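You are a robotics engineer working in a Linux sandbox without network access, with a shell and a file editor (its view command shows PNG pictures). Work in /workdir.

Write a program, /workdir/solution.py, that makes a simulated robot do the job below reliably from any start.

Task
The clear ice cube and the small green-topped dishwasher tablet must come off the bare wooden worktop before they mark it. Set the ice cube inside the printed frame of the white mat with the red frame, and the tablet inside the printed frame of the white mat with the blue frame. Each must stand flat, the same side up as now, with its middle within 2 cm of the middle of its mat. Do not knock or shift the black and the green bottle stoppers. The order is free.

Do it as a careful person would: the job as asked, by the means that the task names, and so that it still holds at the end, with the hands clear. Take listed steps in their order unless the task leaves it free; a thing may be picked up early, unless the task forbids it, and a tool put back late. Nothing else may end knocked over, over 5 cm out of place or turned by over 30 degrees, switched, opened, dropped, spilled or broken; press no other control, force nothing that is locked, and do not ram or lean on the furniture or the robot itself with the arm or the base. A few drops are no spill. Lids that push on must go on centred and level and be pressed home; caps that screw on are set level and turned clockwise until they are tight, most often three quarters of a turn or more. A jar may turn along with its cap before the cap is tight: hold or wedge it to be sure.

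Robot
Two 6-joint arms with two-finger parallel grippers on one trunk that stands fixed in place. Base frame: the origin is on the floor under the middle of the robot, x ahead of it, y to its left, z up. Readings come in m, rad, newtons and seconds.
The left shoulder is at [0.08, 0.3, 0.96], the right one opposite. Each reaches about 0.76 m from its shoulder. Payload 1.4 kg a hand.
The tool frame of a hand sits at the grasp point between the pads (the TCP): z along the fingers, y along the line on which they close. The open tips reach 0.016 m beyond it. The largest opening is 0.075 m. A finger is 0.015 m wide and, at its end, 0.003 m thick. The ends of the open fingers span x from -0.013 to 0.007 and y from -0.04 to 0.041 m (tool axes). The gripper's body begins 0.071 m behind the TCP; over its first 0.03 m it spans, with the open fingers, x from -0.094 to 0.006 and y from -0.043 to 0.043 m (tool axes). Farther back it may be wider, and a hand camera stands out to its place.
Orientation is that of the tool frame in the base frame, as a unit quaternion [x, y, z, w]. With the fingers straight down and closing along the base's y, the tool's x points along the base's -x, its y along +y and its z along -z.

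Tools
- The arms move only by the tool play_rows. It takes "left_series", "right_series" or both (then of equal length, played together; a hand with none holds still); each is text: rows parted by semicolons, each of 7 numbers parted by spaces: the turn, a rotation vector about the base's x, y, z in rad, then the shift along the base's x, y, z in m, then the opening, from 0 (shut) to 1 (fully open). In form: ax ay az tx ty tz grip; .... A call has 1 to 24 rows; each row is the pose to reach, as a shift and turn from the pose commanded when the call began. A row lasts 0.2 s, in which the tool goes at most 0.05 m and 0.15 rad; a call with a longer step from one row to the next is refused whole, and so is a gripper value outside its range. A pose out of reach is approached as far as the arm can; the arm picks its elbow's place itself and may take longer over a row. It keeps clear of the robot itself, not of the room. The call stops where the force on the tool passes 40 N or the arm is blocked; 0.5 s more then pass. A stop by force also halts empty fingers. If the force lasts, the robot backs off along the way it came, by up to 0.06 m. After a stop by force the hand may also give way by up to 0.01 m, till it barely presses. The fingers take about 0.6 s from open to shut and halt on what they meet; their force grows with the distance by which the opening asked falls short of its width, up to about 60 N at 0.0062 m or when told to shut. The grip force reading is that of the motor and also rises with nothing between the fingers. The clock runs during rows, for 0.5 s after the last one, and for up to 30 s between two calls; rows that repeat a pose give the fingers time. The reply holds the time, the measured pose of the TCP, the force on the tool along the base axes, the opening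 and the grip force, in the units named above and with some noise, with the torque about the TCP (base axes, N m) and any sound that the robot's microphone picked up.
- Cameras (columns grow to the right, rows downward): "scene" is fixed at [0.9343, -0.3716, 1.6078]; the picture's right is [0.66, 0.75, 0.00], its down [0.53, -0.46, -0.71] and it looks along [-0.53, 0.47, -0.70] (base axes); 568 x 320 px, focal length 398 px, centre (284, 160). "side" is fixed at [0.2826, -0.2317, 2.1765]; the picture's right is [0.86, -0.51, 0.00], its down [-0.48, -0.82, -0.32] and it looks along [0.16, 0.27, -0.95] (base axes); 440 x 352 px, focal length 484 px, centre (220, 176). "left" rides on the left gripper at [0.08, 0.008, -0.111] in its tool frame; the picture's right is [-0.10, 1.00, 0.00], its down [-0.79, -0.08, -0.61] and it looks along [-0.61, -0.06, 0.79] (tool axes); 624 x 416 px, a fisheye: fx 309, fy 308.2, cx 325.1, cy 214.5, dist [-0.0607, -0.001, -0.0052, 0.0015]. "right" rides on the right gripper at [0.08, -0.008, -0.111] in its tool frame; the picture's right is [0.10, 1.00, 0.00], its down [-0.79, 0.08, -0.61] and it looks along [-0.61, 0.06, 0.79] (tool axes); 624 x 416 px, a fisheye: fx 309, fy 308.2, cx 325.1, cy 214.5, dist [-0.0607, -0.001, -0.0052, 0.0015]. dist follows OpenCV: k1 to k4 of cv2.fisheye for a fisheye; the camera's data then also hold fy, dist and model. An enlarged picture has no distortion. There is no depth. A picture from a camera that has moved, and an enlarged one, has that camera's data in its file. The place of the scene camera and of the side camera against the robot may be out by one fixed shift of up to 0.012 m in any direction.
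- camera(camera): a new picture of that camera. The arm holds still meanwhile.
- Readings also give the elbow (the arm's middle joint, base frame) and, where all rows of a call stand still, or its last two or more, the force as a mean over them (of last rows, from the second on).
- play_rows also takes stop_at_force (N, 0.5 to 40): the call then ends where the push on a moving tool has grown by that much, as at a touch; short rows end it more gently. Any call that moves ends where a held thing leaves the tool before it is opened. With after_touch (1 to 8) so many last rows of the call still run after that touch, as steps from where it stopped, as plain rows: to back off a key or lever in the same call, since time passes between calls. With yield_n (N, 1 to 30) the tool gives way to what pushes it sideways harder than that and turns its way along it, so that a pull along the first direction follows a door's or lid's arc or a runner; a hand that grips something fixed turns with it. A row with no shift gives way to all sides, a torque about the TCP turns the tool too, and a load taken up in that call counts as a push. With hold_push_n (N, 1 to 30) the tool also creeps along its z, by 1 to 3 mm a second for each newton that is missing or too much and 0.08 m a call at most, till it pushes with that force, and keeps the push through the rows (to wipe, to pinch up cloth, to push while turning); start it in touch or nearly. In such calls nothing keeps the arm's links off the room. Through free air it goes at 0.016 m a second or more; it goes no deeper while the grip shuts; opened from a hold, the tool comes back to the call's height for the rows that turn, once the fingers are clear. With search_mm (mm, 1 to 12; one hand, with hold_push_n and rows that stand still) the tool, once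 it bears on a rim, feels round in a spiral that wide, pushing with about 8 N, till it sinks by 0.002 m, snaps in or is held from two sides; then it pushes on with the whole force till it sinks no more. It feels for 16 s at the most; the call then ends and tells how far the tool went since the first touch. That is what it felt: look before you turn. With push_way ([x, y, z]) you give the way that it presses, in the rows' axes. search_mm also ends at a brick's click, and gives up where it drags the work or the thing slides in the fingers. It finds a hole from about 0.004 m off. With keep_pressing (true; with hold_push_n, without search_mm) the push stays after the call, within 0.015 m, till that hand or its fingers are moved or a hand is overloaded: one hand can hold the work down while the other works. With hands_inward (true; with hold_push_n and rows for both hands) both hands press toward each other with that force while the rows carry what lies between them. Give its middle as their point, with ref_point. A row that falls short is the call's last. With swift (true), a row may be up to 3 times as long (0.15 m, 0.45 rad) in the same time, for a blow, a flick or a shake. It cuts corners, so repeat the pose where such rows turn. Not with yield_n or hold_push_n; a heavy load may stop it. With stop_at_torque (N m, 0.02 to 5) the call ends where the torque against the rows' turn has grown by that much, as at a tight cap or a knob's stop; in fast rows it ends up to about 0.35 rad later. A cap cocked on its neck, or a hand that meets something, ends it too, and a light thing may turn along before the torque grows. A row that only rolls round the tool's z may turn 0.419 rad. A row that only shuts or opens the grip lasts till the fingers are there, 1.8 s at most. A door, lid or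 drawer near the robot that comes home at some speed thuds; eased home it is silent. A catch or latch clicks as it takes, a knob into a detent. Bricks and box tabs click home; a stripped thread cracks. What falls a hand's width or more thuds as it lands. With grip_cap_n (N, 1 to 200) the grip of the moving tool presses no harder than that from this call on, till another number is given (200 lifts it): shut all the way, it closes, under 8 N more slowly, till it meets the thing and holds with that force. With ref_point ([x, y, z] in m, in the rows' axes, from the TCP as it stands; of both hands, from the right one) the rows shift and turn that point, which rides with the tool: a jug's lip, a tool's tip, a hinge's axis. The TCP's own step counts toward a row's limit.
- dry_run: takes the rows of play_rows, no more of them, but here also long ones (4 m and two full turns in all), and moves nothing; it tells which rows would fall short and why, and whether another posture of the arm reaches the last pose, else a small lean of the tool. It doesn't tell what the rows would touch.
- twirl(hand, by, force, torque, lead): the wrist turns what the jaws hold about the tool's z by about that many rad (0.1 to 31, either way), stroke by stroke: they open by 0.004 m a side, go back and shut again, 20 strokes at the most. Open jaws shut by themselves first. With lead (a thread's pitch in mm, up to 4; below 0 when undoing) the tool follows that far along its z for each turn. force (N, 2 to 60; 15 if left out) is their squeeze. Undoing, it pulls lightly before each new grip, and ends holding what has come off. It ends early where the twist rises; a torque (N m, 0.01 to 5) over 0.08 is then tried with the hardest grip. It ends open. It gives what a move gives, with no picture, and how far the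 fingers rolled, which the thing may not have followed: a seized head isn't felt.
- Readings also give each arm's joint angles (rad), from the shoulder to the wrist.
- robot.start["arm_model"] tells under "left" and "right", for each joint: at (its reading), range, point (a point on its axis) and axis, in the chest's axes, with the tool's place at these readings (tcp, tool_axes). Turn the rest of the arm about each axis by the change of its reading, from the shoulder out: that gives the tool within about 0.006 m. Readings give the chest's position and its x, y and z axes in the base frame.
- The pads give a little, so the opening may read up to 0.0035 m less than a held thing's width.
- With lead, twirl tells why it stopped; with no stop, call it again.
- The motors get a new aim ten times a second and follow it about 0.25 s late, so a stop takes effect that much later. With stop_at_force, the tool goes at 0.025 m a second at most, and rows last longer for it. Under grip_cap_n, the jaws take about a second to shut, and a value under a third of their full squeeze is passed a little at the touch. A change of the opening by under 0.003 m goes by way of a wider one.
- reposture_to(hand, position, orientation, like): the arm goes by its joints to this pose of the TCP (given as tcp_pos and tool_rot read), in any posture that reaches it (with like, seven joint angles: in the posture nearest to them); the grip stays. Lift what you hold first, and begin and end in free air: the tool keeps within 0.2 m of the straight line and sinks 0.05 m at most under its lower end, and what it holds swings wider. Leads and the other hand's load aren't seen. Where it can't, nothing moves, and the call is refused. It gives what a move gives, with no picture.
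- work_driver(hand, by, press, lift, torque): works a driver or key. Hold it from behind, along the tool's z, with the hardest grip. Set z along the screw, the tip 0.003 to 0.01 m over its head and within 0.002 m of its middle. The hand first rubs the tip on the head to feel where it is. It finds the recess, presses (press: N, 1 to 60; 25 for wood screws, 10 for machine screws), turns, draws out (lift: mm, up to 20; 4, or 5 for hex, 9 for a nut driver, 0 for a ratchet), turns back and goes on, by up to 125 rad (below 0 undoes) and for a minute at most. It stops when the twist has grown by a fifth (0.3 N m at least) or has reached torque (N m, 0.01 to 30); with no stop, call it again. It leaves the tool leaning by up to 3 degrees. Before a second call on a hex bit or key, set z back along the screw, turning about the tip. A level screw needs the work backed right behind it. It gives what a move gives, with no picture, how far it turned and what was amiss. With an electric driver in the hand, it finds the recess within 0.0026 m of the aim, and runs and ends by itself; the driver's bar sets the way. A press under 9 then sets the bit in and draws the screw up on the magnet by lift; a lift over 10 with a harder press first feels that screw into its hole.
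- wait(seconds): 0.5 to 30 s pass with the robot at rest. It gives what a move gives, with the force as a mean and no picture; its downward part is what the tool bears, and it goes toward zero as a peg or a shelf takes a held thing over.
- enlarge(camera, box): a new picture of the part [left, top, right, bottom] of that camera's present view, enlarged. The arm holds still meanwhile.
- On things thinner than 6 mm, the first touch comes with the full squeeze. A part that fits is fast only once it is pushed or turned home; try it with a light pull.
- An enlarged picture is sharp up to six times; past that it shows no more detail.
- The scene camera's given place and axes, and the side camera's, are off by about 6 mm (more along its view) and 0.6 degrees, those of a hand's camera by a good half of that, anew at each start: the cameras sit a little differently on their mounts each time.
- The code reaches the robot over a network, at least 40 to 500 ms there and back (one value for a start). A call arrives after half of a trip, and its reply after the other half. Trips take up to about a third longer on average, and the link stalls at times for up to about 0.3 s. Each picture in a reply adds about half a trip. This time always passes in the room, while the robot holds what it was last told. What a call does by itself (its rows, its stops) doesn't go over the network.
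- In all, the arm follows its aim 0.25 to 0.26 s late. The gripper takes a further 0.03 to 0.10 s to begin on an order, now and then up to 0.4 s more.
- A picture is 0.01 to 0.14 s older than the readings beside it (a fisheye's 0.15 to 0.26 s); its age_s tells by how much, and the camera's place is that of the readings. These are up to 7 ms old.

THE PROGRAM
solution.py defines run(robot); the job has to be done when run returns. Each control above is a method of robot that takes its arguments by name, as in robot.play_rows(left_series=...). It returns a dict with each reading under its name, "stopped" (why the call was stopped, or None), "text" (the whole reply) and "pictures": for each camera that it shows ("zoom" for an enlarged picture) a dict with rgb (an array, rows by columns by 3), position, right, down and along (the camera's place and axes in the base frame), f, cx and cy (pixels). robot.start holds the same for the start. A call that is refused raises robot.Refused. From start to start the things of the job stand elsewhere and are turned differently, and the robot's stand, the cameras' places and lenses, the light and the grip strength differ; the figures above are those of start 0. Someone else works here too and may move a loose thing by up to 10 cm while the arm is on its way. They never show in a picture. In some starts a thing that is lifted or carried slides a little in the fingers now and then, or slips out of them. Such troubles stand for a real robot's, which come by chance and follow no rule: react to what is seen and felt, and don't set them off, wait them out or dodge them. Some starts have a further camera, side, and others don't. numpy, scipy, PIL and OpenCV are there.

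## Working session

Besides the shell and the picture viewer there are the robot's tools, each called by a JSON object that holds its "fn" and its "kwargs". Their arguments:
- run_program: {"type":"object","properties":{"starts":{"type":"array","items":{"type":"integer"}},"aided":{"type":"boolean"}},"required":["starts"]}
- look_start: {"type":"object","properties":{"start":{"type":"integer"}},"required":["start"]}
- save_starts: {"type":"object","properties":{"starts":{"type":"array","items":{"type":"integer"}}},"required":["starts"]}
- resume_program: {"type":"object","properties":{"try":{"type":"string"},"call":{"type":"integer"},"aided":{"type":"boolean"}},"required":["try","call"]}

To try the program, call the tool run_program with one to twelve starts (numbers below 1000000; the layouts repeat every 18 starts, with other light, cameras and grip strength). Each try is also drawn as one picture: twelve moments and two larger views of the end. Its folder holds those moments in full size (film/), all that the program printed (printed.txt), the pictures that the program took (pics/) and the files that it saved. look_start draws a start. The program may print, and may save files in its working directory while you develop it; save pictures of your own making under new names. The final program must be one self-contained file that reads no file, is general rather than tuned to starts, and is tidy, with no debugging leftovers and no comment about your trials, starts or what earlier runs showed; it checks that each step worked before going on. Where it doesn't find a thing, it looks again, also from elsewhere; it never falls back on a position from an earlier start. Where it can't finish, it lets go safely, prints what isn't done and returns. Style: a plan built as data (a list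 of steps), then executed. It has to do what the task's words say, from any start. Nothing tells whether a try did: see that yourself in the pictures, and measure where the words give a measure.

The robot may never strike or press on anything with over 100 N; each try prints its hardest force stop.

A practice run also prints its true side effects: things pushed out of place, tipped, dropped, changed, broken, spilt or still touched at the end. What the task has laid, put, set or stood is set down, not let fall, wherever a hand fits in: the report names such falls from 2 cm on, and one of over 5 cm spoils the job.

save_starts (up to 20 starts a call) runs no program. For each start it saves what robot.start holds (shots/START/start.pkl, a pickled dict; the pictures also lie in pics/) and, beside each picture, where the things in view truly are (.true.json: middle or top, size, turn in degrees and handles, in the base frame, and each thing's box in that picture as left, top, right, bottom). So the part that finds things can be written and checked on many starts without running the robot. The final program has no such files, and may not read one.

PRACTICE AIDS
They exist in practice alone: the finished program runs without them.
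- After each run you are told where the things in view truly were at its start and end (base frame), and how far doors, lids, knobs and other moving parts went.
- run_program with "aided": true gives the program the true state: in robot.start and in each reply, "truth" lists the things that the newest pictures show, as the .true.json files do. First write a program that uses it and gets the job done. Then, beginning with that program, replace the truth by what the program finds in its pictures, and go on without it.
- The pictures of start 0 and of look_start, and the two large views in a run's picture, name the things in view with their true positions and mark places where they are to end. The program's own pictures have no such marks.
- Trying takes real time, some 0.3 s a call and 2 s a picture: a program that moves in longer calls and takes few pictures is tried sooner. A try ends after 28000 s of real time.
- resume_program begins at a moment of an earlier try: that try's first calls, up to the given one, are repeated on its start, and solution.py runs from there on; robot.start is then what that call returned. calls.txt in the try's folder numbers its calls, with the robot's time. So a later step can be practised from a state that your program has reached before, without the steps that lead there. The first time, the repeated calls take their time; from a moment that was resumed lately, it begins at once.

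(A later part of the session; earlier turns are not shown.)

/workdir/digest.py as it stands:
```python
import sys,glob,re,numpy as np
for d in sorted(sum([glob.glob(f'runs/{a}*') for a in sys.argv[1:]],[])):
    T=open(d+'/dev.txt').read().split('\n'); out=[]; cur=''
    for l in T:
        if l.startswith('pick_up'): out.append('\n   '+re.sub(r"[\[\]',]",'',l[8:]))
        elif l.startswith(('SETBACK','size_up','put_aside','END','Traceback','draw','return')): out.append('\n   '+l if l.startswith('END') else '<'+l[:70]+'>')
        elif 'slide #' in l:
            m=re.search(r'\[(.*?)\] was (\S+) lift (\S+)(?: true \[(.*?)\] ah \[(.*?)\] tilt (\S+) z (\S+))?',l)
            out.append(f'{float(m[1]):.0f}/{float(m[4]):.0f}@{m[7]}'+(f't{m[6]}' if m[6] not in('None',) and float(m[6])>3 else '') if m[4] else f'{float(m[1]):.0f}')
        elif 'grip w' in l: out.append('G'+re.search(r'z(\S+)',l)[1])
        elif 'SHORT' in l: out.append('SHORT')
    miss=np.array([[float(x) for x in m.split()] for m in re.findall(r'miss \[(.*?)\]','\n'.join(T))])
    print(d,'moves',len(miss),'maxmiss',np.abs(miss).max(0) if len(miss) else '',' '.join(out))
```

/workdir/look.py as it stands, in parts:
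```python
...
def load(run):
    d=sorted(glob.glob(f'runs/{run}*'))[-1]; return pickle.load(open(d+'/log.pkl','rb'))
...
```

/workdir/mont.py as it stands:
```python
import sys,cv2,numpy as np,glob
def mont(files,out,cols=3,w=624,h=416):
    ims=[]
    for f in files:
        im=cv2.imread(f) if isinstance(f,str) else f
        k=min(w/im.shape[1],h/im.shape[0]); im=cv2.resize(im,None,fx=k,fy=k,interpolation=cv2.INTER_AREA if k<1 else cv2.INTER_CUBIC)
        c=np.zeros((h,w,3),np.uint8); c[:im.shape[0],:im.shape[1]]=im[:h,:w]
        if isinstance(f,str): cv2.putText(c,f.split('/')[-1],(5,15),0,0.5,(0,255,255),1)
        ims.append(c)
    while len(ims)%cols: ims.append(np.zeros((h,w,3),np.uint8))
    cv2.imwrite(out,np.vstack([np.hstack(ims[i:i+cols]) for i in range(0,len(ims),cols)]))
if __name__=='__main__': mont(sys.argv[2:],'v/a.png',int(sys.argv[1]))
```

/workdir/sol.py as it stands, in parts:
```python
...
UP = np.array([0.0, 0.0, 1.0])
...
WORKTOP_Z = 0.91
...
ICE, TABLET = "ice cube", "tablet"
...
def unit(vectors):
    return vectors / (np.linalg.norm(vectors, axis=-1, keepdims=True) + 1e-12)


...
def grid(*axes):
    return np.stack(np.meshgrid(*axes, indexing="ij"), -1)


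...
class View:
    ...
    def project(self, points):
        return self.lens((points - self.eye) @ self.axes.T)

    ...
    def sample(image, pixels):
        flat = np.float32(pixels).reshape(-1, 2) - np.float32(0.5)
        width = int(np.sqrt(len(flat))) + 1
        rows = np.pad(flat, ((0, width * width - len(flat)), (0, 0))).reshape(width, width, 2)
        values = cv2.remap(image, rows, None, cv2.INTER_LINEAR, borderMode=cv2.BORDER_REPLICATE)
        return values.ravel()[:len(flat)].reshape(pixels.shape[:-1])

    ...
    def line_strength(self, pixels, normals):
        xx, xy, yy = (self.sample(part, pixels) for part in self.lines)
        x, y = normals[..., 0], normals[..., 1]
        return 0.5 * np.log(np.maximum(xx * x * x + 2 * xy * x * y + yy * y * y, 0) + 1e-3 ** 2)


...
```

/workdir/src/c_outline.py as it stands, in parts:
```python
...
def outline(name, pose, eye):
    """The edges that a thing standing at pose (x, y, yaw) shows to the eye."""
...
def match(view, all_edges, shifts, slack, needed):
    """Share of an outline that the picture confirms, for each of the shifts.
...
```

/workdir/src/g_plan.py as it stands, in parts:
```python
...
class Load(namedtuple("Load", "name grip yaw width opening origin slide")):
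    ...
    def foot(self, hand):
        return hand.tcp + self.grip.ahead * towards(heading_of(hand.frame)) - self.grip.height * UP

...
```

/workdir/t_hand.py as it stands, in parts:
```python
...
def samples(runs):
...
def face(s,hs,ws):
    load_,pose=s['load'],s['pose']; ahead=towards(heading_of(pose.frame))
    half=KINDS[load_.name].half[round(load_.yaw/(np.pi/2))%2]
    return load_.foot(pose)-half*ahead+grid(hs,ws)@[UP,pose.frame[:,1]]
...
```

View /workdir/runs/014_start3/film.png

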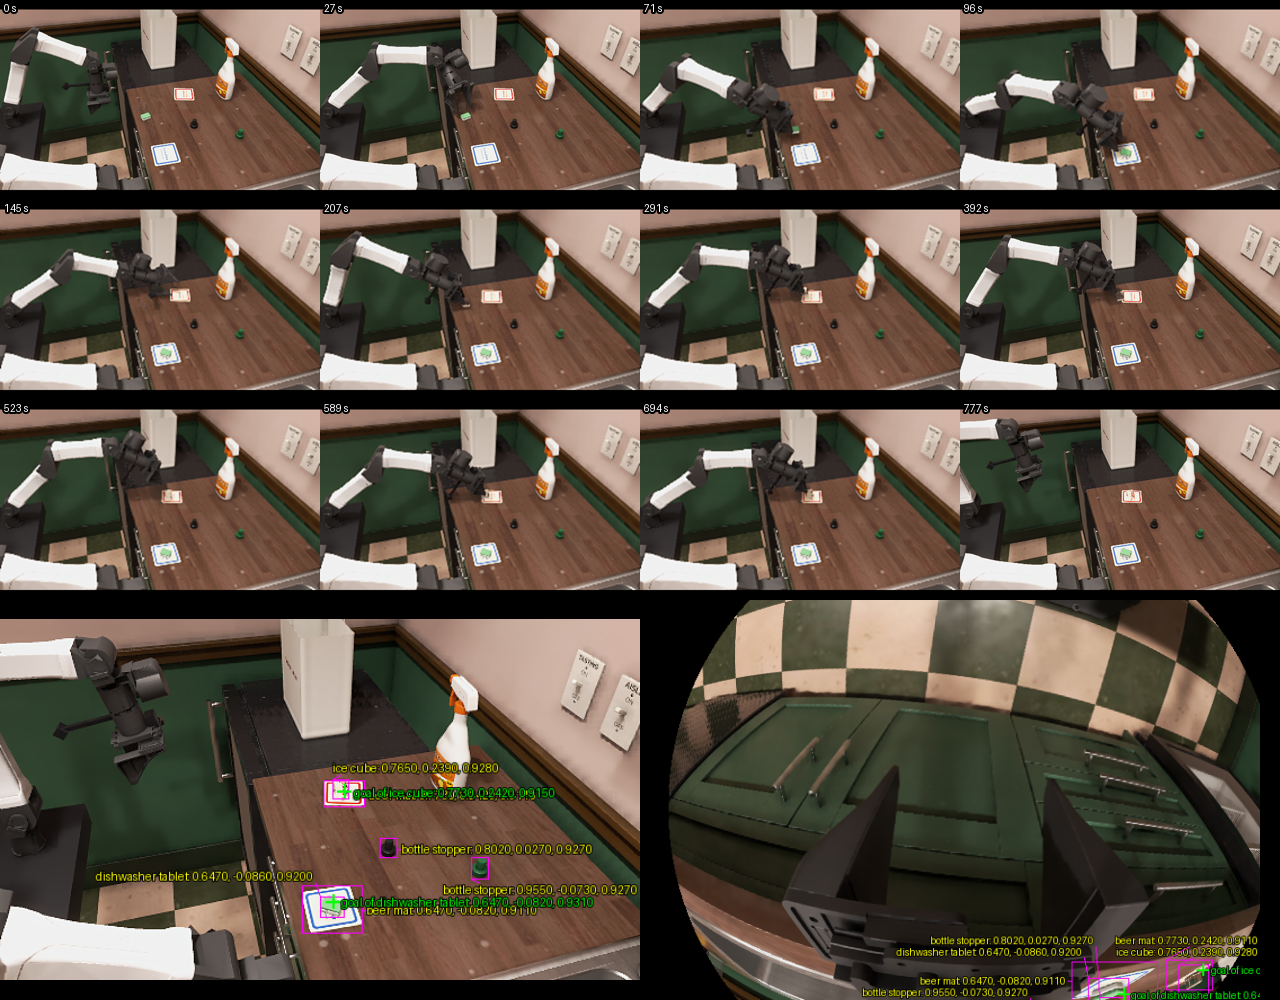

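```bash
cd /workdir; cat t_plan.py; time python t_plan.py 2>&1 | cut -c1-250
```

```text
from sol import *
import pickle,time,sys
LAY=pickle.load(open('layouts.pkl','rb'))
class R: pass
for n in map(int,sys.argv[1:]) if sys.argv[1:] else range(18):
    r=R(); r.start=pickle.load(open(f'shots/{n}/start.pkl','rb')); j=Job(r)
    for k,v in LAY[n].items(): j.belief.place({'green stopper':STOPPERS[0],'black stopper':STOPPERS[1]}.get(k,k),v,0.001)
    out=[]; t=time.time()
    for name in MAT_OF:
        cost,legs=j.planner.legs(name); s=f'{name[:3]} {cost:.1f}'
        for arm,goal in legs if np.isfinite(cost) else ():
            c=j.planner.choose(arm,name,goal); ob=j.planner.obstacles(name); p=j.planner.pick_pose(name,c.grip,c.twist); pc,h=j.planner.place_choice(arm,goal,c.grip,c.opening,ob); q=j.planner.place_pose(arm,goal,c.grip,h)[0]
            s+=f' {arm.side[0]} l{c.grip.lean/DEG:.0f} ah{c.grip.ahead*1e3:.0f} tw{c.twist/DEG:.0f} op{c.opening*1e3:.0f} r{arm.spare_reach(p)*1e3:.0f}/{arm.spare_reach(q)*1e3:.0f} g{clearance(p,c.opening,ob)*1e3:.0f}/{clearance(q,c.opening,ob)*1e3:.0f}'
            if goal.spot is not None: s+=' via '+str(goal.spot[:2].round(2)); j.belief.place(name,goal.spot,0.001)
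        j.belief.place(name,LAY[n][name],0.001)
        out.append(s)
    print(n,' | '.join(out),'%.1fs'%(time.time()-t))
0 ice 0.2 l l40 ah4 tw0 op58 r28/130 g30/111 | tab 2.2 l l54 ah6 tw180 op53 r111/12 g30/16 1.2s
1 ice 0.1 l l38 ah4 tw90 op58 r101/222 g71/229 | tab 0.3 r l38 ah4 tw180 op53 r209/50 g92/39 0.8s
2 ice 0.0 l l38 ah4 tw180 op58 r132/103 g122/121 | tab 0.8 r l50 ah5 tw98 op64 r30/56 g24/190 0.7s
3 ice inf | tab 6.9 l l50 ah5 tw278 op64 r16/24 g9/49 via [0.63 0.02] r l52 ah6 tw90 op64 r15/52 g102/158 1.4s
4 ice 0.2 l l38 ah4 tw270 op58 r33/129 g68/191 | tab 0.4 r l48 ah5 tw270 op64 r78/31 g93/99 0.6s
5 ice 0.4 l l38 ah4 tw270 op58 r99/121 g83/144 | tab 0.2 r l48 ah5 tw180 op53 r93/25 g40/161 0.7s
6 ice 0.9 l l54 ah6 tw188 op58 r18/96 g60/134 | tab 0.4 r l48 ah5 tw270 op64 r64/27 g83/90 0.6s
7 ice 0.2 l l38 ah4 tw180 op58 r87/91 g111/78 | tab 0.3 r l40 ah4 tw180 op53 r28/68 g48/124 1.0s
8 ice 0.0 r l36 ah4 tw270 op58 r104/83 g36/28 | tab 0.3 r l38 ah4 tw90 op64 r194/157 g77/47 1.0s
9 ice 0.5 l l48 ah5 tw270 op58 r26/50 g59/154 | tab 0.4 r l38 ah4 tw90 op64 r72/61 g84/85 0.8s
10 ice 0.1 r l44 ah5 tw90 op58 r25/48 g33/62 | tab 0.6 r l38 ah4 tw270 op64 r138/29 g144/25 1.0s
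11 ice 2.6 l l56 ah6 tw-8 op58 r10/160 g19/25 | tab 0.4 l l44 ah5 tw0 op53 r106/27 g128/89 0.9s
12 ice 0.2 l l50 ah5 tw180 op58 r26/58 g36/234 | tab 0.5 r l40 ah4 tw180 op53 r32/26 g17/88 0.7s
13 ice 0.4 l l48 ah5 tw270 op58 r28/189 g96/198 | tab 1.4 r l52 ah6 tw0 op53 r178/12 g164/37 0.7s
14 ice 0.5 r l44 ah5 tw82 op58 r25/58 g25/42 | tab 0.3 r l38 ah4 tw180 op53 r89/98 g57/68 0.6s
15 ice 0.3 l l44 ah5 tw90 op58 r32/65 g64/133 | tab 0.2 r l48 ah5 tw0 op53 r118/29 g104/42 0.7s
16 ice 0.0 l l38 ah4 tw90 op58 r37/97 g26/70 | tab 2.0 r l48 ah5 tw8 op53 r47/167 g10/104 0.8s
17 ice 0.6 r l50 ah5 tw98 op58 r37/25 g20/107 | tab 0.5 r l38 ah4 tw270 op64 r105/105 g89/97 0.6s
real	0m15.535s
user	0m15.501s
sys	0m0.084s
```

```bash
cd /workdir; cat t_hand.py t_hand2.py; grep -n "slide #" runs/014_start3/dev.txt | cut -c1-120; tail -5 runs/014_start3/calls.txt
```

```text
from look import *
def samples(runs):
    out=[]
    for d in runs:
        L=load(d.split('/')[-1]); key=None
        for st in L['states']:
            if not st[4] or isinstance(st[7],str): continue
            j,arm,_=restore(L,st); i=st[0]-1; load_=arm.load
            n,k,r=L['calls'][i]
            if n=='play_rows': continue
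            t=[t for t in r['truth'] if t['name'].split()[-1]==load_.name.split()[-1]]
            if not t: continue
            if key!=tuple(load_.origin): key=tuple(load_.origin); first=load_; idx=0
            arm.load=first; idx+=1
            v=arm.view(list(r['pictures'].values())[0]); pose=arm.pose; foot=first.foot(pose)
            vn=arm.view(list(L['calls'][i-(n=='enlarge')][2]['pictures'].values())[0])
            true=foot[2]+KINDS[first.name].height/2-t[0]['centre'][2]
            out.append(dict(d=d,i=i+1,load=first,pose=pose,view=v,native=vn,true=true,idx=idx,tilt=t[0]['tilt']))
    return out
def face(s,hs,ws):
    load_,pose=s['load'],s['pose']; ahead=towards(heading_of(pose.frame))
    half=KINDS[load_.name].half[round(load_.yaw/(np.pi/2))%2]
    return load_.foot(pose)-half*ahead+grid(hs,ws)@[UP,pose.frame[:,1]]
if __name__=='__main__':
    S=samples(sorted(glob.glob('runs/012_*'))); 
    for name in (ICE,TABLET):
        ims=[]
        for s in S:
            if s['load'].name!=name: continue
            px=s['view'].project(face(s,np.arange(0.04,-0.016,-0.0003)-s['true'],np.arange(-0.0135,0.0135,0.0003)))
            im=np.stack([s['view'].sample(np.ascontiguousarray(s['view'].rgb[...,c]),px) for c in (2,1,0)],-1); im=np.uint8(np.clip(im*1.4,0,255))
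            cv2.putText(im,f"{s['d'].split('start')[1]}/{s['i']} {s['true']*1e3:.0f}",(2,10),0,0.38,(0,255,255),1); im[133,:6]=(255,0,255); ims.append(im)
        mont(ims,f'v/{name[:3]}.png',19,92,188)
    cv2.imwrite('v/a.png',np.vstack([cv2.imread('v/ice.png'),cv2.imread('v/tab.png')]))
from t_hand import *
np.set_printoptions(precision=1,suppress=True,linewidth=220)
S=[s for s in samples(sorted(glob.glob('runs/01[2-9]_*'))+['runs/011_start7']) if s['load'].name==ICE]
sl=np.arange(-0.004,0.028,0.0005); hs=np.arange(-0.04,0.025,0.0005)
for s in S:
    v=s['view']; px=v.project(face(s,hs,np.linspace(-0.0115,0.0115,24))); s['val']=v.line_strength(px,unit(px[1:2]-px[:1]))
    px=v.project(face(s,hs,np.r_[np.linspace(-0.026,-0.019,6),np.linspace(0.019,0.026,6)])); s['out']=v.line_strength(px,unit(px[1:2]-px[:1]))
    l,pose=s['load'],s['pose']; lift=(l.foot(pose)[2]-WORKTOP_Z)*UP
    shifts = lift + grid(np.arange(-2, 3) * 0.0007, -sl) @ [pose.frame[:, 1], UP]
    s['ol']=match(v,outline(ICE,l.pose(pose),v.eye-lift),shifts.reshape(-1,3),0.6,0.45).reshape(-1,len(sl)).max(0)
def est(s,q,bands,k,o):
    prof=np.quantile(s['val'],q,axis=1); band=lambda p,lo,hi: np.interp(np.linspace(lo,hi,12)/1e3-sl[:,None],hs,p).mean(1)
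    sc=sum(w*band(prof,lo,hi) for lo,hi,w in bands)+k*s['ol']-o*band(s['out'].mean(1),0,5)
    b=sc.argmax(); far=np.abs(sl-sl[b])>0.006
    return sl[b]*1e3,sc[b],sc[b]-sc[far].max()
for q in (0.1,0.25):
  for b in ([(1,7,1),(-6,-1,-1)],[(1,7,1),(-5,-1,-.7),(10,16,-.3)]):
    for k,o in ((0,0.5),(1,0),(2,0),(3,0),(2,0.3)):
        R=np.array([(*est(s,q,b,k,o),s['true']*1e3) for s in S]); e=R[:,0]-R[:,3]
        print(q,len(b),k,o,'err',np.sort(e)[[0,1,2,3,len(e)//2,-4,-3,-2,-1]],'margin',np.sort(R[:,2])[:5]*10)
34:    slide #40 [-2.5] was 0 lift 13 true [0.2] ah [3.5] tilt 0 z 13 f15.8
37:    slide #45 [-1.5] was 0 lift 16 true [1.2] ah [2.6] tilt 0 z 15 f15.4
40:    slide #49 [-3.0] was 0 lift 16 true [1.8] ah [3.4] tilt 0 z 14 f15.5
43:    slide #52 [-2.0] was 0 lift 19 true [0.9] ah [2.5] tilt 0 z 18 f16.0
46:    slide #55 [-3.0] was 0 lift 17 true [0.5] ah [5.9] tilt 0 z 17 f16.4
49:    slide #57 [-3.5] was 0 lift 15 true [2.6] ah [6.0] tilt 1 z 12 f15.7
52:    slide #59 [-3.0] was 0 lift 19 true [2.4] ah [6.0] tilt 1 z 17 f15.7
131:    slide #135 [-0.5] was 0 lift 18 true [0.6] ah [1.9] tilt 0 z 17 f15.6
134:    slide #138 [0.0] was 0 lift 18 true [0.5] ah [2.1] tilt 0 z 18 f15.5
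137:    slide #141 [0.0] was 0 lift 18 true [0.1] ah [1.8] tilt 0 z 18 f16.2
140:    slide #144 [-0.5] was 0 lift 18 true [1.3] ah [1.2] tilt 0 z 17 f15.9
143:    slide #147 [17.0] was 0 lift 18 true [0.8] ah [1.9] tilt 0 z 17 f15.6
166:    slide #173 [11.0] was 0 lift 15 true [0.7] ah [2.9] tilt 1 z 14 f15.7
188:    slide #196 [8.5] was 0 lift 12 true [0.2] ah [1.8] tilt 91 z 12 f15.6
193:    slide #201 [23.0] was 8 lift 24 true [0.4] ah [2.1] tilt 91 z 24 f15.9
217:    slide #227 [3.5] was 0 lift 20 true [0.3] ah [2.4] tilt 90 z 20 f16.1
242:    slide #254 [13.0] was 0 lift 18 true [0.4] ah [1.0] tilt 90 z 18 f16.1
275:    slide #317 [-4.0] was 0 lift 14 true [-0.4] ah [0.7] tilt 85 z 14 f16.3
278:    slide #320 [19.5] was 0 lift 20 true [-1.7] ah [0.7] tilt 85 z 22 f15.9
299:    slide #343 [7.5] was 0 lift 13 true [0.6] ah [1.3] tilt 91 z 12 f15.5
304:    slide #348 [-2.5] was 8 lift 27 true [0.2] ah [2.0] tilt 90 z 27 f15.7
307:    slide #351 [23.0] was 8 lift 17 true [-2.5] ah [2.1] tilt 91 z 19 f16.3
328:    slide #375 [2.0] was 0 lift 13 true [0.3] ah [1.5] tilt 91 z 13 f15.9
333:    slide #380 [27.5] was 0 lift 20 true [-3.5] ah [3.0] tilt 90 z 23 f15.9
364:    slide #424 [20.5] was 0 lift 16 true [0.4] ah [0.3] tilt 90 z 16 f15.8
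385:    slide #449 [18.0] was 0 lift 18 true [1.1] ah [2.4] tilt 90 z 17 f15.2
409:    slide #477 [15.0] was 0 lift 19 true [-1.7] ah [2.1] tilt 90 z 21 f16.0
431:    slide #501 [12.0] was 0 lift 15 true [0.7] ah [2.0] tilt 91 z 14 f15.9
435:    slide #505 [0.0] was 12 lift 33 true [0.1] ah [2.6] tilt 90 z 33 f16.0
469:    slide #538 [15.0] was 0 lift 14 true [-5.3] ah [2.1] tilt 91 z 19 f15.9
493:    slide #564 [5.5] was 0 lift 16 true [-1.3] ah [3.2] tilt 90 z 17 f15.3
497:    slide #568 [1.5] was 6 lift 26 true [1.0] ah [2.6] tilt 90 z 25 f16.2
582 770.7 s enlarge
583 772.6 s play_rows
584 772.8 s camera
585 773.2 s enlarge
586 777.0 s play_rows
```

```bash
cd /workdir; python digest.py 013 | cut -c1-420; python look.py 014 -141 -144 -147 -173 -164 -196
```

```text
runs/013_start10 moves 35 maxmiss [ 3.6  2.6 12.4] 
   right ice cube  cost 0.09 lean 44 h 23 ah 5 tw 0 op 58 G18.3 0/1@17 -0/-0@14 0/-0@17 -0/0@16 -2/-0@15 G21.4 
   right tablet  cost 0.55 lean 40 h 20 ah 4 tw 270 op 64 G18.7 -1/-0@16 -0/-1@21 -1/-1@19 -2/-1@19 -0/1@20 1/2@17t6 G24.4 
   END t=118.6 calls=91 cpu=10
runs/013_start11 moves 50 maxmiss [ 4.1  2.8 14.1] 
   left tablet  cost 0.39 lean 44 h 20 ah 5 tw 0 op 53 <SETBACK the tablet is not where it was> 
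   left ice cube  cost 0.79 lean 54 h 21 ah 6 tw 270 op 58 G18.2 -2/-1@20 -3/-2@18 -2/-2@19 -2/-3@21 -4/-3@22 -3/-3@23 -2/-3@24 G17.8 
   left tablet  cost 0.50 lean 44 h 20 ah 5 tw 0 op 53 G20.6 -1/0@12 -1/-1@23 -1/-1@20 -1/-1@19 -1/-1@22 -1/-0@18 G22.2 
   END t=150.2 calls=102 cpu=10
runs/013_start12 moves 43 maxmiss [ 2.9  3.1 14.8] 
   left ice cube  cost 0.20 lean 50 h 22 ah 5 tw 270 op 58 G20.0 -1/-0@20 -2/-2@17 -2/-2@17 -1/-2@17 -1/-2@17 -1/-3@18 -2/-2@15 -2/-3@16 -0/-3@25 0/-2@18 G21.4 
   right tablet  cost 0.05 lean 42 h 20 ah 5 tw 0 op 53 G21.1 -2/1@14 -2/-1@19 -2/-1@21 -2/-2@20 G20.7 
   END t=112.2 calls=93 cpu=9
runs/013_start13 moves 34 maxmiss [3.8 2.2 9.2] 
   left ice cube  cost 0.39 lean 48 h 22 ah 5 tw 270 op 58 G17.4 -1/1@12 -0/1@17 -0/1@16 -1/1@18 -2/-1@20 1/-0@20 G18.3 
   right tablet  cost 1.83 lean 54 h 21 ah 6 tw 0 op 53 G17.2 -0/1@12 0/0@17 0/-1@18 0/-3@21 0/-4@21 0/-3@20 0/-4@23 0/0@19 G19.3 
   END t=129.8 calls=87 cpu=9
runs/013_start14 moves 38 maxmiss [ 3.2  2.7 14.3] 
   right ice cube  cost 0.54 lean 46 h 23 ah 5 tw -8 op 58 G16.9 -0/0@20 -0/1@16 -1/1@16 -1/1@16 -1/0@22 -0/0@19 G18.0 
   right tablet  cost 0.26 lean 38 h 20 ah 4 tw 180 op 53 <SETBACK the tablet is not where it was> 
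   right tablet  cost 0.26 lean 38 h 20 ah 4 tw 180 op 53 G16.4 0/2@17 0/-0@18 0/-1@20 6/4@15t5 6/5@20t5 G23.0 
   END t=114.1 calls=93 cpu=9
runs/013_start15 moves 36 maxmiss [ 3.4  3.  11.5] 
   left ice cube  cost 0.30 lean 42 h 23 ah 5 tw 0 op 58 G23.0 -2/-2@20 0/-1@17 -0/-1@17 -2/0@16 G24.6 
   right tablet  cost 0.14 lean 46 h 19 ah 5 tw 0 op 53 G20.3 -0/-0@14 1/-1@18 0/0@19 0/1@17 0/1@18 G20.3 
   END t=115.2 calls=86 cpu=10
runs/013_start16 moves 49 maxmiss [3.3 3.5 9.8] 
   left ice cube  cost 0.00 lean 38 h 23 ah 4 tw 270 op 58 G17.5 -0/1@16 0/-0@17 -0/-1@17 -1/-1@18 -1/-2@19 -0/-2@17 -1/-2@17 -2/-1@20 G18.8 
   right tablet  cost 0.09 lean 40 h 20 ah 4 tw 0 op 53 G16.9 0/1@15 0/-0@16 -1/-1@15 0/-1@17 -0/-1@18 0/-1@18 G17.1 <size_up ['ice cube']> 
   END t=132.1 calls=97 cpu=10
runs/013_start17 moves 46 maxmiss [ 3.7  2.  12.2] 
   right ice cube  cost 0.48 lean 50 h 22 ah 5 tw 8 op 58 G19.5 -1/1@14 -1/0@43 -2/0@43 -2/0@44 -1/-0@44 -0/-1@17 -1/-0@20 -1/-0@18 16/-0@17 -1/1@34 G29.9 
   right tablet  cost 0.47 lean 38 h 20 ah 4 tw 270 op 64 G15.8 -1/2@10 -1/0@19 -0/-0@15 -0/0@17 0/-0@20 G18.4 
   END t=153.9 calls=118 cpu=9
```

View /workdir/v/a.png

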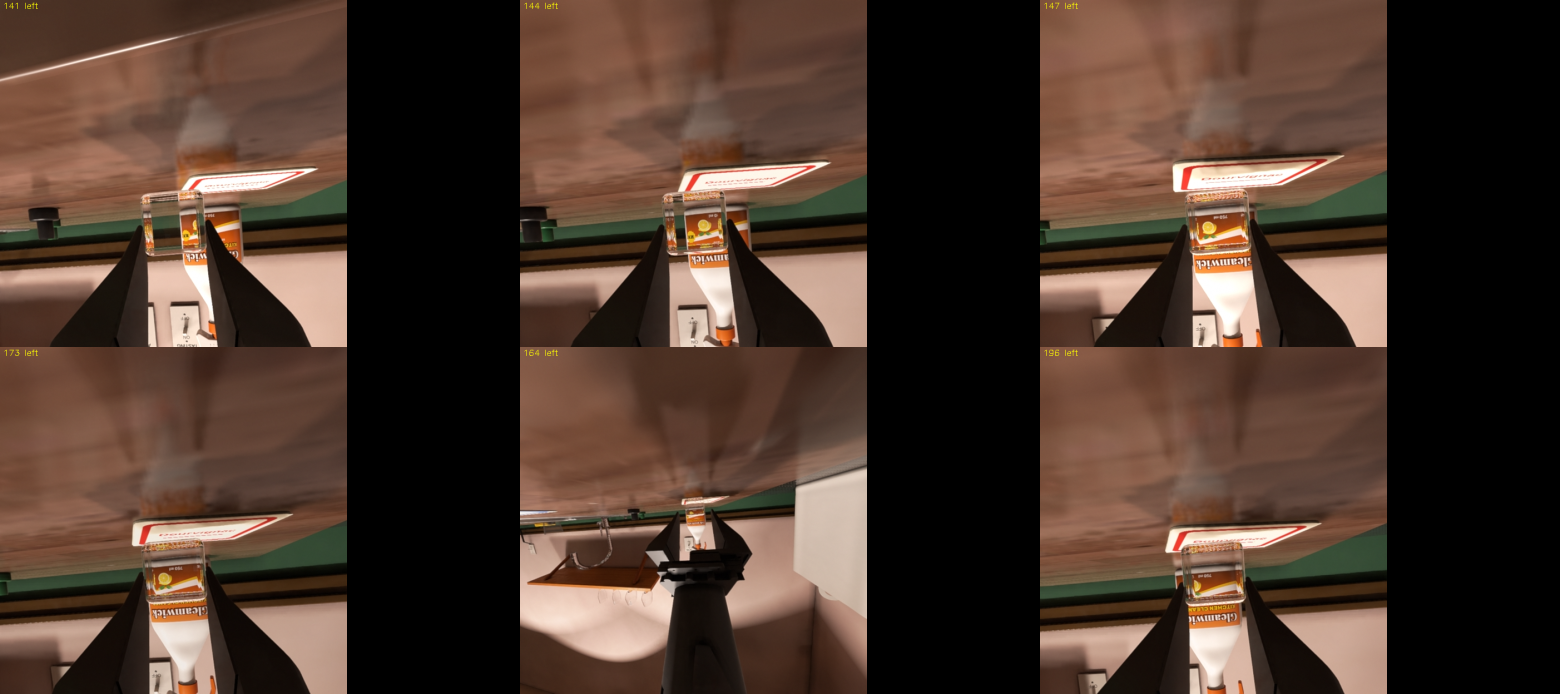

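```bash
cd /workdir; cat > t_hand3.py <<'E'
from t_hand import *
import pickle
S=[s for s in samples(sorted(glob.glob('runs/01[2-9]_*'))+sorted(glob.glob('runs/02*'))+['runs/011_start7']) if s['load'].name==ICE]
sl=np.arange(-0.004,0.028,0.0005); hs=np.arange(-0.04,0.025,0.0005); O=[]
for s in S:
    v=s['view']; px=v.project(face(s,hs,np.linspace(-0.0115,0.0115,24))); o={k:s[k] for k in('d','i','true','tilt')}
    o['val']=v.line_strength(px,unit(px[1:2]-px[:1]))
    for k,sg in (('outl',-1),('outr',1)):
        px=v.project(face(s,hs,sg*np.linspace(0.019,0.026,8))); o[k]=v.line_strength(px,unit(px[1:2]-px[:1]))
    px=v.project(face(s,hs,np.linspace(-0.024,0.024,97))); o['vert']=v.line_strength(px,unit(px[:,1:2]-px[:,:1]))
    px=v.project(face(s,np.arange(0.04,-0.036,-0.0004),np.arange(-0.026,0.026,0.0004)))
    o['im']=np.uint8(np.stack([v.sample(np.ascontiguousarray(v.rgb[...,c]),px) for c in (2,1,0)],-1))
    l,pose=s['load'],s['pose']; lift=(l.foot(pose)[2]-WORKTOP_Z)*UP; o['lift']=lift[2]; o['lean']=l.grip.lean
    shifts = lift + grid(np.arange(-2, 3) * 0.0007, -sl) @ [pose.frame[:, 1], UP]
    o['ol']=match(v,outline(ICE,l.pose(pose),v.eye-lift),shifts.reshape(-1,3),0.6,0.45).reshape(-1,len(sl)).max(0)
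    O.append(o)
pickle.dump(O,open('ice_hand.pkl','wb')); print(len(O),[(o['d'][5:],o['i'],round(o['true']*1e3)) for o in O if o['true']>0.003])
E
time python t_hand3.py; cat src/c_outline.py
```

```text
111 [('012_start0', 31, 8), ('012_start0', 35, 7), ('012_start0', 38, 7), ('012_start0', 41, 6), ('012_start0', 44, 5), ('012_start5', 36, 19), ('012_start5', 40, 18), ('012_start5', 43, 19), ('012_start5', 46, 18), ('012_start9', 34, 11), ('012_start9', 37, 11), ('011_start7', 33, 4), ('011_start7', 36, 4)]


# ---------------------------------------------------------------- outlines of the things

# Points on an edge, with its direction, the way out of the thing, and the picture channel that drops by
# about `contrast` from `gap` inside the edge to `gap` outside it.
Edges = namedtuple("Edges", "points tangents outward channel contrast gap")


def box_corners(half, low, high):
    return grid([-half[0], half[0]], [-half[1], half[1]], [low, high]).reshape(-1, 3)


def drum_corners(radius, low, high):
    angles = np.arange(12) * np.pi / 6
    return np.array([[radius * np.cos(a), radius * np.sin(a), z] for a in angles for z in (low, high)])


def flatten(points, eye, middle):
    ray = unit(middle - eye)
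    side = unit(np.cross(ray, np.eye(3)[np.argmin(np.abs(ray))]))
    offsets = points - eye
    return np.float32(np.c_[offsets @ side, offsets @ np.cross(ray, side)] / (offsets @ ray)[:, None])


def silhouette(corners, eye, rounding, spacing):
    """Points, tangents and outward normals on the outline of a rounded convex solid as seen from the eye."""
    middle = corners.mean(0)
    first = corners[cv2.convexHull(flatten(corners, eye, middle), returnPoints=False).ravel()]
    sides = np.roll(first, -1, 0) - first
    outward = unit(np.cross(first - eye, sides))
    outward *= np.sign(np.sum(outward * (first - middle), -1, keepdims=True))
    seen_length = np.linalg.norm(np.cross(sides, unit(first - eye)), axis=-1)
    counts = np.round(seen_length / spacing).astype(int)
    index = np.repeat(np.arange(len(first)), counts)
    along = np.concatenate([(np.arange(n) + 0.75) / (n + 0.5) for n in counts])[:, None]
    return first[index] + along * sides[index] + rounding * outward[index], unit(sides)[index], outward[index]


def square(half, reach, count, height):
    """Points, tangents and outward normals on the sides of a level square, up to `reach` from their middles."""
    outward = np.repeat([towards(k * np.pi / 2) for k in range(4)], count, 0)
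    tangents = np.cross(UP, outward)
    along = np.tile(np.linspace(-reach, reach, count), 4)[:, None]
    return half * outward + along * tangents + height * UP, tangents, outward


def stopper_outline(eye):
    solids = drum_corners(0.0148, 0.001, 0.0115), drum_corners(0.0078, 0.012, 0.034)
    parts = []
    for own, other in (solids, solids[::-1]):
        edge = silhouette(own, eye, 0.001, 0.004)
        cover = cv2.convexHull(flatten(other, eye, other.mean(0)))
        beside = flatten(edge[0] + 0.002 * edge[2], eye, other.mean(0))
        free = [cv2.pointPolygonTest(cover, tuple(map(float, p)), False) < 0 for p in beside]
        parts.append([array[free] for array in edge])
    return [np.concatenate(pair) for pair in zip(*parts)]


def outline(name, pose, eye):
    """The edges that a thing standing at pose (x, y, yaw) shows to the eye."""
    axes, foot = turn(pose[2] * UP), on_worktop(pose)
    eye = (eye - foot) @ axes
    half, height = np.array(KINDS[name].half), KINDS[name].height
    if name in MATS:
        inner = square(FRAME_INNER, 0.028, 6, height)
        outer = square(FRAME_OUTER, 0.028, 6, height)
        frame = [np.concatenate(pair) for pair in zip(inner, (outer[0], outer[1], -outer[2]))]
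        edges = [Edges(*frame, "light", 0.2, 0.0023),
                 Edges(*silhouette(box_corners(half, 0.0005, height), eye, 0, 0.012), "light", 0.4, 0.003)]
    elif name == TABLET:
        green_layer = box_corners(half - 0.0015, 0.0115, height - 0.0015)
        edges = [Edges(*silhouette(green_layer, eye, 0.0015, 0.004), "green", 0.12, 0.003)]
    elif name in STOPPERS:
        edges = [Edges(*stopper_outline(eye), "dark_or_green", 0.6, 0.003)]
    else:
        core = box_corners(half - ICE_ROUNDING, ICE_ROUNDING, height - ICE_ROUNDING)
        edges = [Edges(*silhouette(core, eye, ICE_ROUNDING - 0.0003, 0.003), "lines", 0.8, 0.0025)]
    return [e._replace(points=e.points @ axes.T + foot, tangents=e.tangents @ axes.T, outward=e.outward @ axes.T)
            for e in edges]


def in_picture(view, edges):
    """Pixels and unit normals of the edge points, and their gap in pixels."""
    pixels = view.project(edges.points)
    tangents = unit(view.project(edges.points + 1e-4 * edges.tangents) - pixels)
    normals = tangents[:, ::-1] * [1, -1]
    gaps = np.sum((view.project(edges.points + edges.gap * edges.outward) - pixels) * normals, -1)
    return pixels, normals * np.sign(gaps)[:, None], np.abs(gaps)


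def edge_response(view, edges, pixels, normals, gaps):
    """How strongly the picture shows the edges at these pixels; 1 is a clear edge."""
    if edges.channel == "lines":
        step = np.clip(gaps, 4.0, 9.0)[..., None] * normals
        outside = np.maximum(view.line_strength(pixels + step, normals), view.line_strength(pixels + 1.6 * step, normals))
        return (view.line_strength(pixels, normals) - outside) / edges.contrast
    step = np.maximum(gaps, 0.9)[..., None] * normals
    channel = getattr(view, edges.channel)
    return (view.sample(channel, pixels - step) - view.sample(channel, pixels + step)) / edges.contrast


def match(view, all_edges, shifts, slack, needed):
    """Share of an outline that the picture confirms, for each of the shifts.

    Slack widens the edges; where less than the needed share of them is in view, the rest counts as missing.
    """
    total, seen, count = 0.0, 0.0, 0
    for edges in all_edges:
        _, normals, gaps = in_picture(view, edges)
        pixels = view.project(edges.points + shifts[:, None])
        shown = view.shows(pixels)
        response = np.tanh(edge_response(view, edges, pixels, normals, slack * gaps))
        total, seen, count = total + (response * shown).sum(-1), seen + shown.sum(-1), count + len(gaps)
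    return total / np.maximum(seen, needed * count + 1e-9)


def best_pose(view, name, guess, radius, step, yaws, slack=1.0, needed=0.85):
    """The best matching pose on a grid round the guess, and its score."""
    steps = np.arange(-radius, radius + 1e-9, step)
    shifts = grid(steps, steps, [0.0]).reshape(-1, 3)
    best = -1.0, np.array(guess)
    for yaw in yaws if KINDS[name].period else [0.0]:
        pose = np.array([guess[0], guess[1], yaw])
        scores = match(view, outline(name, pose, view.eye), shifts, slack, needed)
        if scores.max() > best[0]:
            best = scores.max(), pose + shifts[scores.argmax()]
    return best


def polish(view, name, pose):
    return best_pose(view, name, pose, 0.0024, 0.0006, pose[2] + np.arange(-6, 7, 2) * DEG, slack=0.5)


def circle(count):
    return towards(np.arange(count) * 2 * np.pi / count)[:, :2]


def rings(view, name, places, radii):
    """Pixels on rings of these radii round the middle of a small thing at each of the places."""
    middles = on_worktop(places, KINDS[name].height * (0.85 if name == TABLET else 0.45))
    offsets = np.multiply.outer(radii, circle(12)) * view.pixels_per_metre(middles)[..., None, None, None]
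    return view.project(middles)[..., None, None, :] + offsets


def blob_map(view, name, cells, cell):
    """A cheap measure, over a grid on the worktop, of where a thing may be."""
    points = on_worktop(cells, KINDS[name].height / 2)
    shown = view.shows(view.project(points))
    if name in MATS:
        light = view.sample(view.light, view.project(points))
        ink = np.minimum(cv2.morphologyEx(light, cv2.MORPH_BLACKHAT, np.ones((7, 7))), 0.4) * shown
        paper = cv2.morphologyEx(light, cv2.MORPH_CLOSE, np.ones((7, 7)))
        ink *= np.clip((paper - blur(light, 0.08 / cell) + 0.1) / 0.3, 0, 1)
        radius = np.linalg.norm(grid(*[np.arange(-28, 29) * cell] * 2), axis=-1)
        return cv2.filter2D(ink, -1, np.float32((radius > 0.037) & (radius < 0.05)))
    channel = view.detail if name == ICE else view.green if name == TABLET else view.dark_or_green
    smooth = blur(channel, 0.002 * np.median(view.pixels_per_metre(points[shown])))
    radii = [0.011, 0.015, 0.019, 0.033] if name == ICE else [0.007, 0.033]
    samples = view.sample(smooth, rings(view, name, cells, radii))
    inside, around = np.sort(samples[..., :-1, :].max(-2), -1), np.sort(samples[..., -1, :], -1)
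    return (inside[..., :6].mean(-1) - around[..., 5:9].mean(-1)) * shown


def looks_right(view, name, pose):
    """Colour checks that tell things of a like outline apart."""
    if name in MATS:
        frame, paper = (view.project(square(half, 0.026, 6, 0.002)[0] @ turn(pose[2] * UP).T + on_worktop(pose))
                        for half in ((FRAME_INNER + FRAME_OUTER) / 2, 0.031))
        tints = (view.sample(view.blue, frame) - view.sample(view.blue, paper))[view.shows(frame)]
        return len(tints) > 0 and np.mean(tints) * (1 if name == BLUE_MAT else -1) > 0.02
    pixels = rings(view, name, pose, [0.004, 0.008, 0.029, 0.034])
    colours = np.stack([view.sample(channel, pixels) for channel in (view.light, view.green, view.blue)], -1)
    around = colours[2:][view.shows(pixels[2:])]
    if len(around) < 12 or not view.shows(pixels[:2]).all():
        return False
    wood = np.median(around, 0)
    plain = np.mean((np.abs(around - wood) < [0.45, 0.06, 0.09]).all(-1))
    clear = np.mean((np.abs(colours[:2] - wood) < [0.45, 0.06, 0.09]).all(-1))
    lighter, greener, _ = np.median(colours[:2], (0, 1)) - wood
    glare = 0.06 * (wood[0] > np.log(170))
    if plain < 0.6 or not (-0.33 < wood[1] < glare - 0.02 and -0.5 < wood[2] < glare - 0.04):
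        return False
    if name == ICE:
        return abs(lighter) < 0.3 and clear > 0.7
    if name == TABLET:
        return greener > 0.1 and wood[0] + lighter > min(wood[0] - 0.25, np.log(110))
    return lighter + 0.9 < 9 * greener and (lighter < -0.15 or (lighter < 0.25 and greener > 0.17))


def search_round(view, name, place, radius):
    yaws = np.arange(0, KINDS[name].period - 1e-6, 7.5 * DEG)
    return polish(view, name, best_pose(view, name, place, radius, 0.002, yaws)[1])


def search(view, name, middle, radius, tries=3):
    """Matches of a thing within a circle on the worktop as (score, pose), the best first."""
    cell = 0.002 if name in MATS else 0.004
    steps = np.arange(-radius - 0.05, radius + 0.05, cell)
    cells = grid(middle[0] + steps, middle[1] + steps)
    shown = view.shows(view.project(on_worktop(cells)))
    if shown.sum() < 100:
        return []
    cells = cells[np.ix_(shown.any(1), shown.any(0))]
    blobs = blob_map(view, name, cells, cell)
    peaks = (blobs == maximum_filter(blobs, round(0.028 / cell))) & (blobs > 0)
    peaks &= np.linalg.norm(cells - middle[:2], axis=-1) < radius
    places = cells[peaks][np.argsort(-blobs[peaks])[:30]]
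    places = places[:2 * tries] if name in MATS else [p for p in places if looks_right(view, name, p)][:tries]
    found = [search_round(view, name, place, 0.012) for place in places]
    return sorted((entry for entry in found if looks_right(view, name, entry[1])), key=lambda entry: -entry[0])
real	0m5.201s
user	0m2.833s
sys	0m2.460s
```

```bash
cd /workdir; cat > t_hand4.py <<'E'
from sol import *
import pickle,sys
from mont import mont
np.set_printoptions(precision=1,suppress=True,linewidth=220)
O=pickle.load(open('ice_hand.pkl','rb'))
sl=np.arange(-0.004,0.028,0.0005); hs=np.arange(-0.04,0.025,0.0005)
band=lambda p,lo,hi: np.interp(np.linspace(lo,hi,12)/1e3-sl[:,None],hs,p).mean(1)
def score(o,q=0.2,k=2,cap=9,out=0,vert=0,bands=((1,7,1),(-5,-1,-.7),(10,16,-.3))):
    prof=np.minimum(np.quantile(o['val'],q,axis=1),cap)
    if out:
        side=np.maximum(o['outl'].mean(1),o['outr'].mean(1)) if out>0 else np.minimum(o['outl'].mean(1),o['outr'].mean(1))
        prof=np.maximum(prof-abs(out)*np.minimum(side,cap),-99) 
    sc=sum(w*band(prof,lo,hi) for lo,hi,w in bands)+k*o['ol']
    if vert:
        V=o['vert']; ws=np.linspace(-0.024,0.024,97); a=np.abs(ws)
        p=np.minimum(*[V[:,(a>0.0125)&(a<0.0165)&(ws*s>0)].mean(1)-V[:,(a>0.019)&(a<0.023)&(ws*s>0)].mean(1) for s in(-1,1)])
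        sc=sc+vert*(band(p,2,10)-band(p,-9,-1))
    return sc
def ev(**k):
    R=[]
    for o in O:
        sc=score(o,**k); near=np.abs(sl-o['true'])<0.005
        R.append((sl[sc.argmax()]*1e3-o['true']*1e3,sc[near].max()-sc[~near].max()))
    R=np.array(R); t=np.array([o['true']>0.005 for o in O])
    print(k,'bad',(np.abs(R[:,0])>5).sum(),'margins',np.sort(R[:,1])[:8]*10,'slid',np.sort(R[t,1])[:4]*10)
    return R
if __name__=='__main__':
    R=ev()
    for cap in (9,-4.5,-5):
      for out in (0,0.5,1,-1):
        for vert in (0,1): ev(cap=cap,out=out,vert=vert)
    ims=[]
    for i in list(np.argsort(R[:,1])[:24])+[i for i,o in enumerate(O) if o['true']>0.003][:12]:
        o=O[i]; im=o['im'].copy(); cv2.putText(im,f"{o['d'][6:8]}_{o['d'].split('start')[1]}/{o['i']} {o['true']*1e3:.0f} {R[i,0]:.0f}",(2,10),0,0.38,(0,255,255),1); im[100,:6]=(255,0,255); ims.append(im)
    mont(ims,'v/a.png',12,130,190)
E
python t_hand4.py
```

```text
{} bad 7 margins [-13.3  -8.3  -7.5  -7.4  -7.   -4.   -1.2   0.6] slid [2.1 4.2 4.4 4.4]
{'cap': 9, 'out': 0, 'vert': 0} bad 7 margins [-13.3  -8.3  -7.5  -7.4  -7.   -4.   -1.2   0.6] slid [2.1 4.2 4.4 4.4]
{'cap': 9, 'out': 0, 'vert': 1} bad 2 margins [-9.1 -1.3  1.8  6.5  6.6  7.9  8.4  8.6] slid [-1.3  1.8  8.4 11.4]
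{'cap': 9, 'out': 0.5, 'vert': 0} bad 1 margins [-3.   0.3  0.6  1.1  2.6  2.9  3.1  3.8] slid [1.1 2.6 4.1 5. ]
{'cap': 9, 'out': 0.5, 'vert': 1} bad 4 margins [-9.1 -5.7 -2.8 -2.3  0.9  2.8  4.7  5.5] slid [-5.7 -2.8  5.5 12.6]
{'cap': 9, 'out': 1, 'vert': 0} bad 8 margins [-12.8  -8.2  -6.4  -5.7  -2.4  -1.5  -1.   -0.7] slid [-8.2 -2.4 -1.   3.1]
{'cap': 9, 'out': 1, 'vert': 1} bad 5 margins [-24.6 -15.3 -13.2 -10.1  -5.    0.5   1.5   2. ] slid [-15.3 -13.2   0.5   9.4]
{'cap': 9, 'out': -1, 'vert': 0} bad 7 margins [-10.6  -9.8  -9.   -8.5  -6.4  -4.8  -2.3   2.2] slid [3.9 5.  5.8 8.7]
{'cap': 9, 'out': -1, 'vert': 1} bad 4 margins [-27.1 -19.4  -8.   -1.3   2.4   6.3   6.5   6.6] slid [-1.3  2.4  6.6 16.2]
{'cap': -4.5, 'out': 0, 'vert': 0} bad 16 margins [-10.9  -7.9  -6.1  -5.1  -4.4  -3.9  -3.3  -2.8] slid [-0.6  1.1  3.2  3.2]
{'cap': -4.5, 'out': 0, 'vert': 1} bad 5 margins [-13.2 -10.2  -2.   -1.4  -1.4   0.2   0.8   0.9] slid [-2.  -1.4 -1.4  7.5]
{'cap': -4.5, 'out': 0.5, 'vert': 0} bad 11 margins [-8.3 -5.6 -4.9 -2.  -1.1 -1.  -0.9 -0.7] slid [-1.   0.3  3.3  3.3]
{'cap': -4.5, 'out': 0.5, 'vert': 1} bad 7 margins [-16.9 -13.4  -3.8  -3.6  -3.5  -1.8  -1.1   1.4] slid [-3.6 -3.5 -1.8  7.4]
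{'cap': -4.5, 'out': 1, 'vert': 0} bad 13 margins [-6.3 -5.5 -5.4 -4.8 -4.4 -3.4 -3.3 -1.6] slid [-4.4 -1.6  1.3  1.5]
{'cap': -4.5, 'out': 1, 'vert': 1} bad 7 margins [-23.7 -13.5  -8.3  -6.4  -5.3  -2.1  -1.    0.7] slid [-6.4 -5.3 -2.1  5.5]
{'cap': -4.5, 'out': -1, 'vert': 0} bad 13 margins [-16.8  -9.4  -8.4  -8.2  -4.4  -4.   -4.   -2.8] slid [2.2 4.2 5.1 5.2]
{'cap': -4.5, 'out': -1, 'vert': 1} bad 7 margins [-34.2 -22.4  -6.3  -4.8  -4.   -2.8  -1.3   0.5] slid [-6.3 -4.   3.  10.4]
{'cap': -5, 'out': 0, 'vert': 0} bad 17 margins [-11.3  -6.5  -5.7  -5.2  -5.2  -3.7  -3.5  -2.5] slid [-0.6 -0.5  0.3  2.8]
{'cap': -5, 'out': 0, 'vert': 1} bad 7 margins [-14.7 -14.2  -6.3  -3.6  -2.7  -1.4  -1.    0.4] slid [-6.3 -2.7 -1.4  7.6]
{'cap': -5, 'out': 0.5, 'vert': 0} bad 17 margins [-9.1 -5.9 -5.2 -4.2 -3.3 -2.5 -2.1 -1.7] slid [-0.7 -0.2  2.1  2.5]
{'cap': -5, 'out': 0.5, 'vert': 1} bad 8 margins [-18.1 -14.7  -7.2  -5.8  -3.5  -1.6  -1.5  -0.7] slid [-7.2 -3.5 -1.5  6.4]
{'cap': -5, 'out': 1, 'vert': 0} bad 19 margins [-6.9 -5.3 -5.2 -4.7 -4.5 -4.5 -4.4 -3. ] slid [-0.9 -0.7  1.   2.1]
{'cap': -5, 'out': 1, 'vert': 1} bad 8 margins [-22.  -14.7  -8.1  -8.1  -4.9  -1.7  -1.6  -0.8] slid [-8.1 -4.9 -1.7  5.1]
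{'cap': -5, 'out': -1, 'vert': 0} bad 15 margins [-16.5  -9.   -8.8  -5.4  -4.3  -4.   -3.9  -3.1] slid [2.4 2.5 2.7 4.2]
{'cap': -5, 'out': -1, 'vert': 1} bad 8 margins [-33.8 -21.8 -10.3  -8.1  -3.2  -3.2  -3.1  -1.7] slid [-10.3  -3.1   2.    8.4]
```

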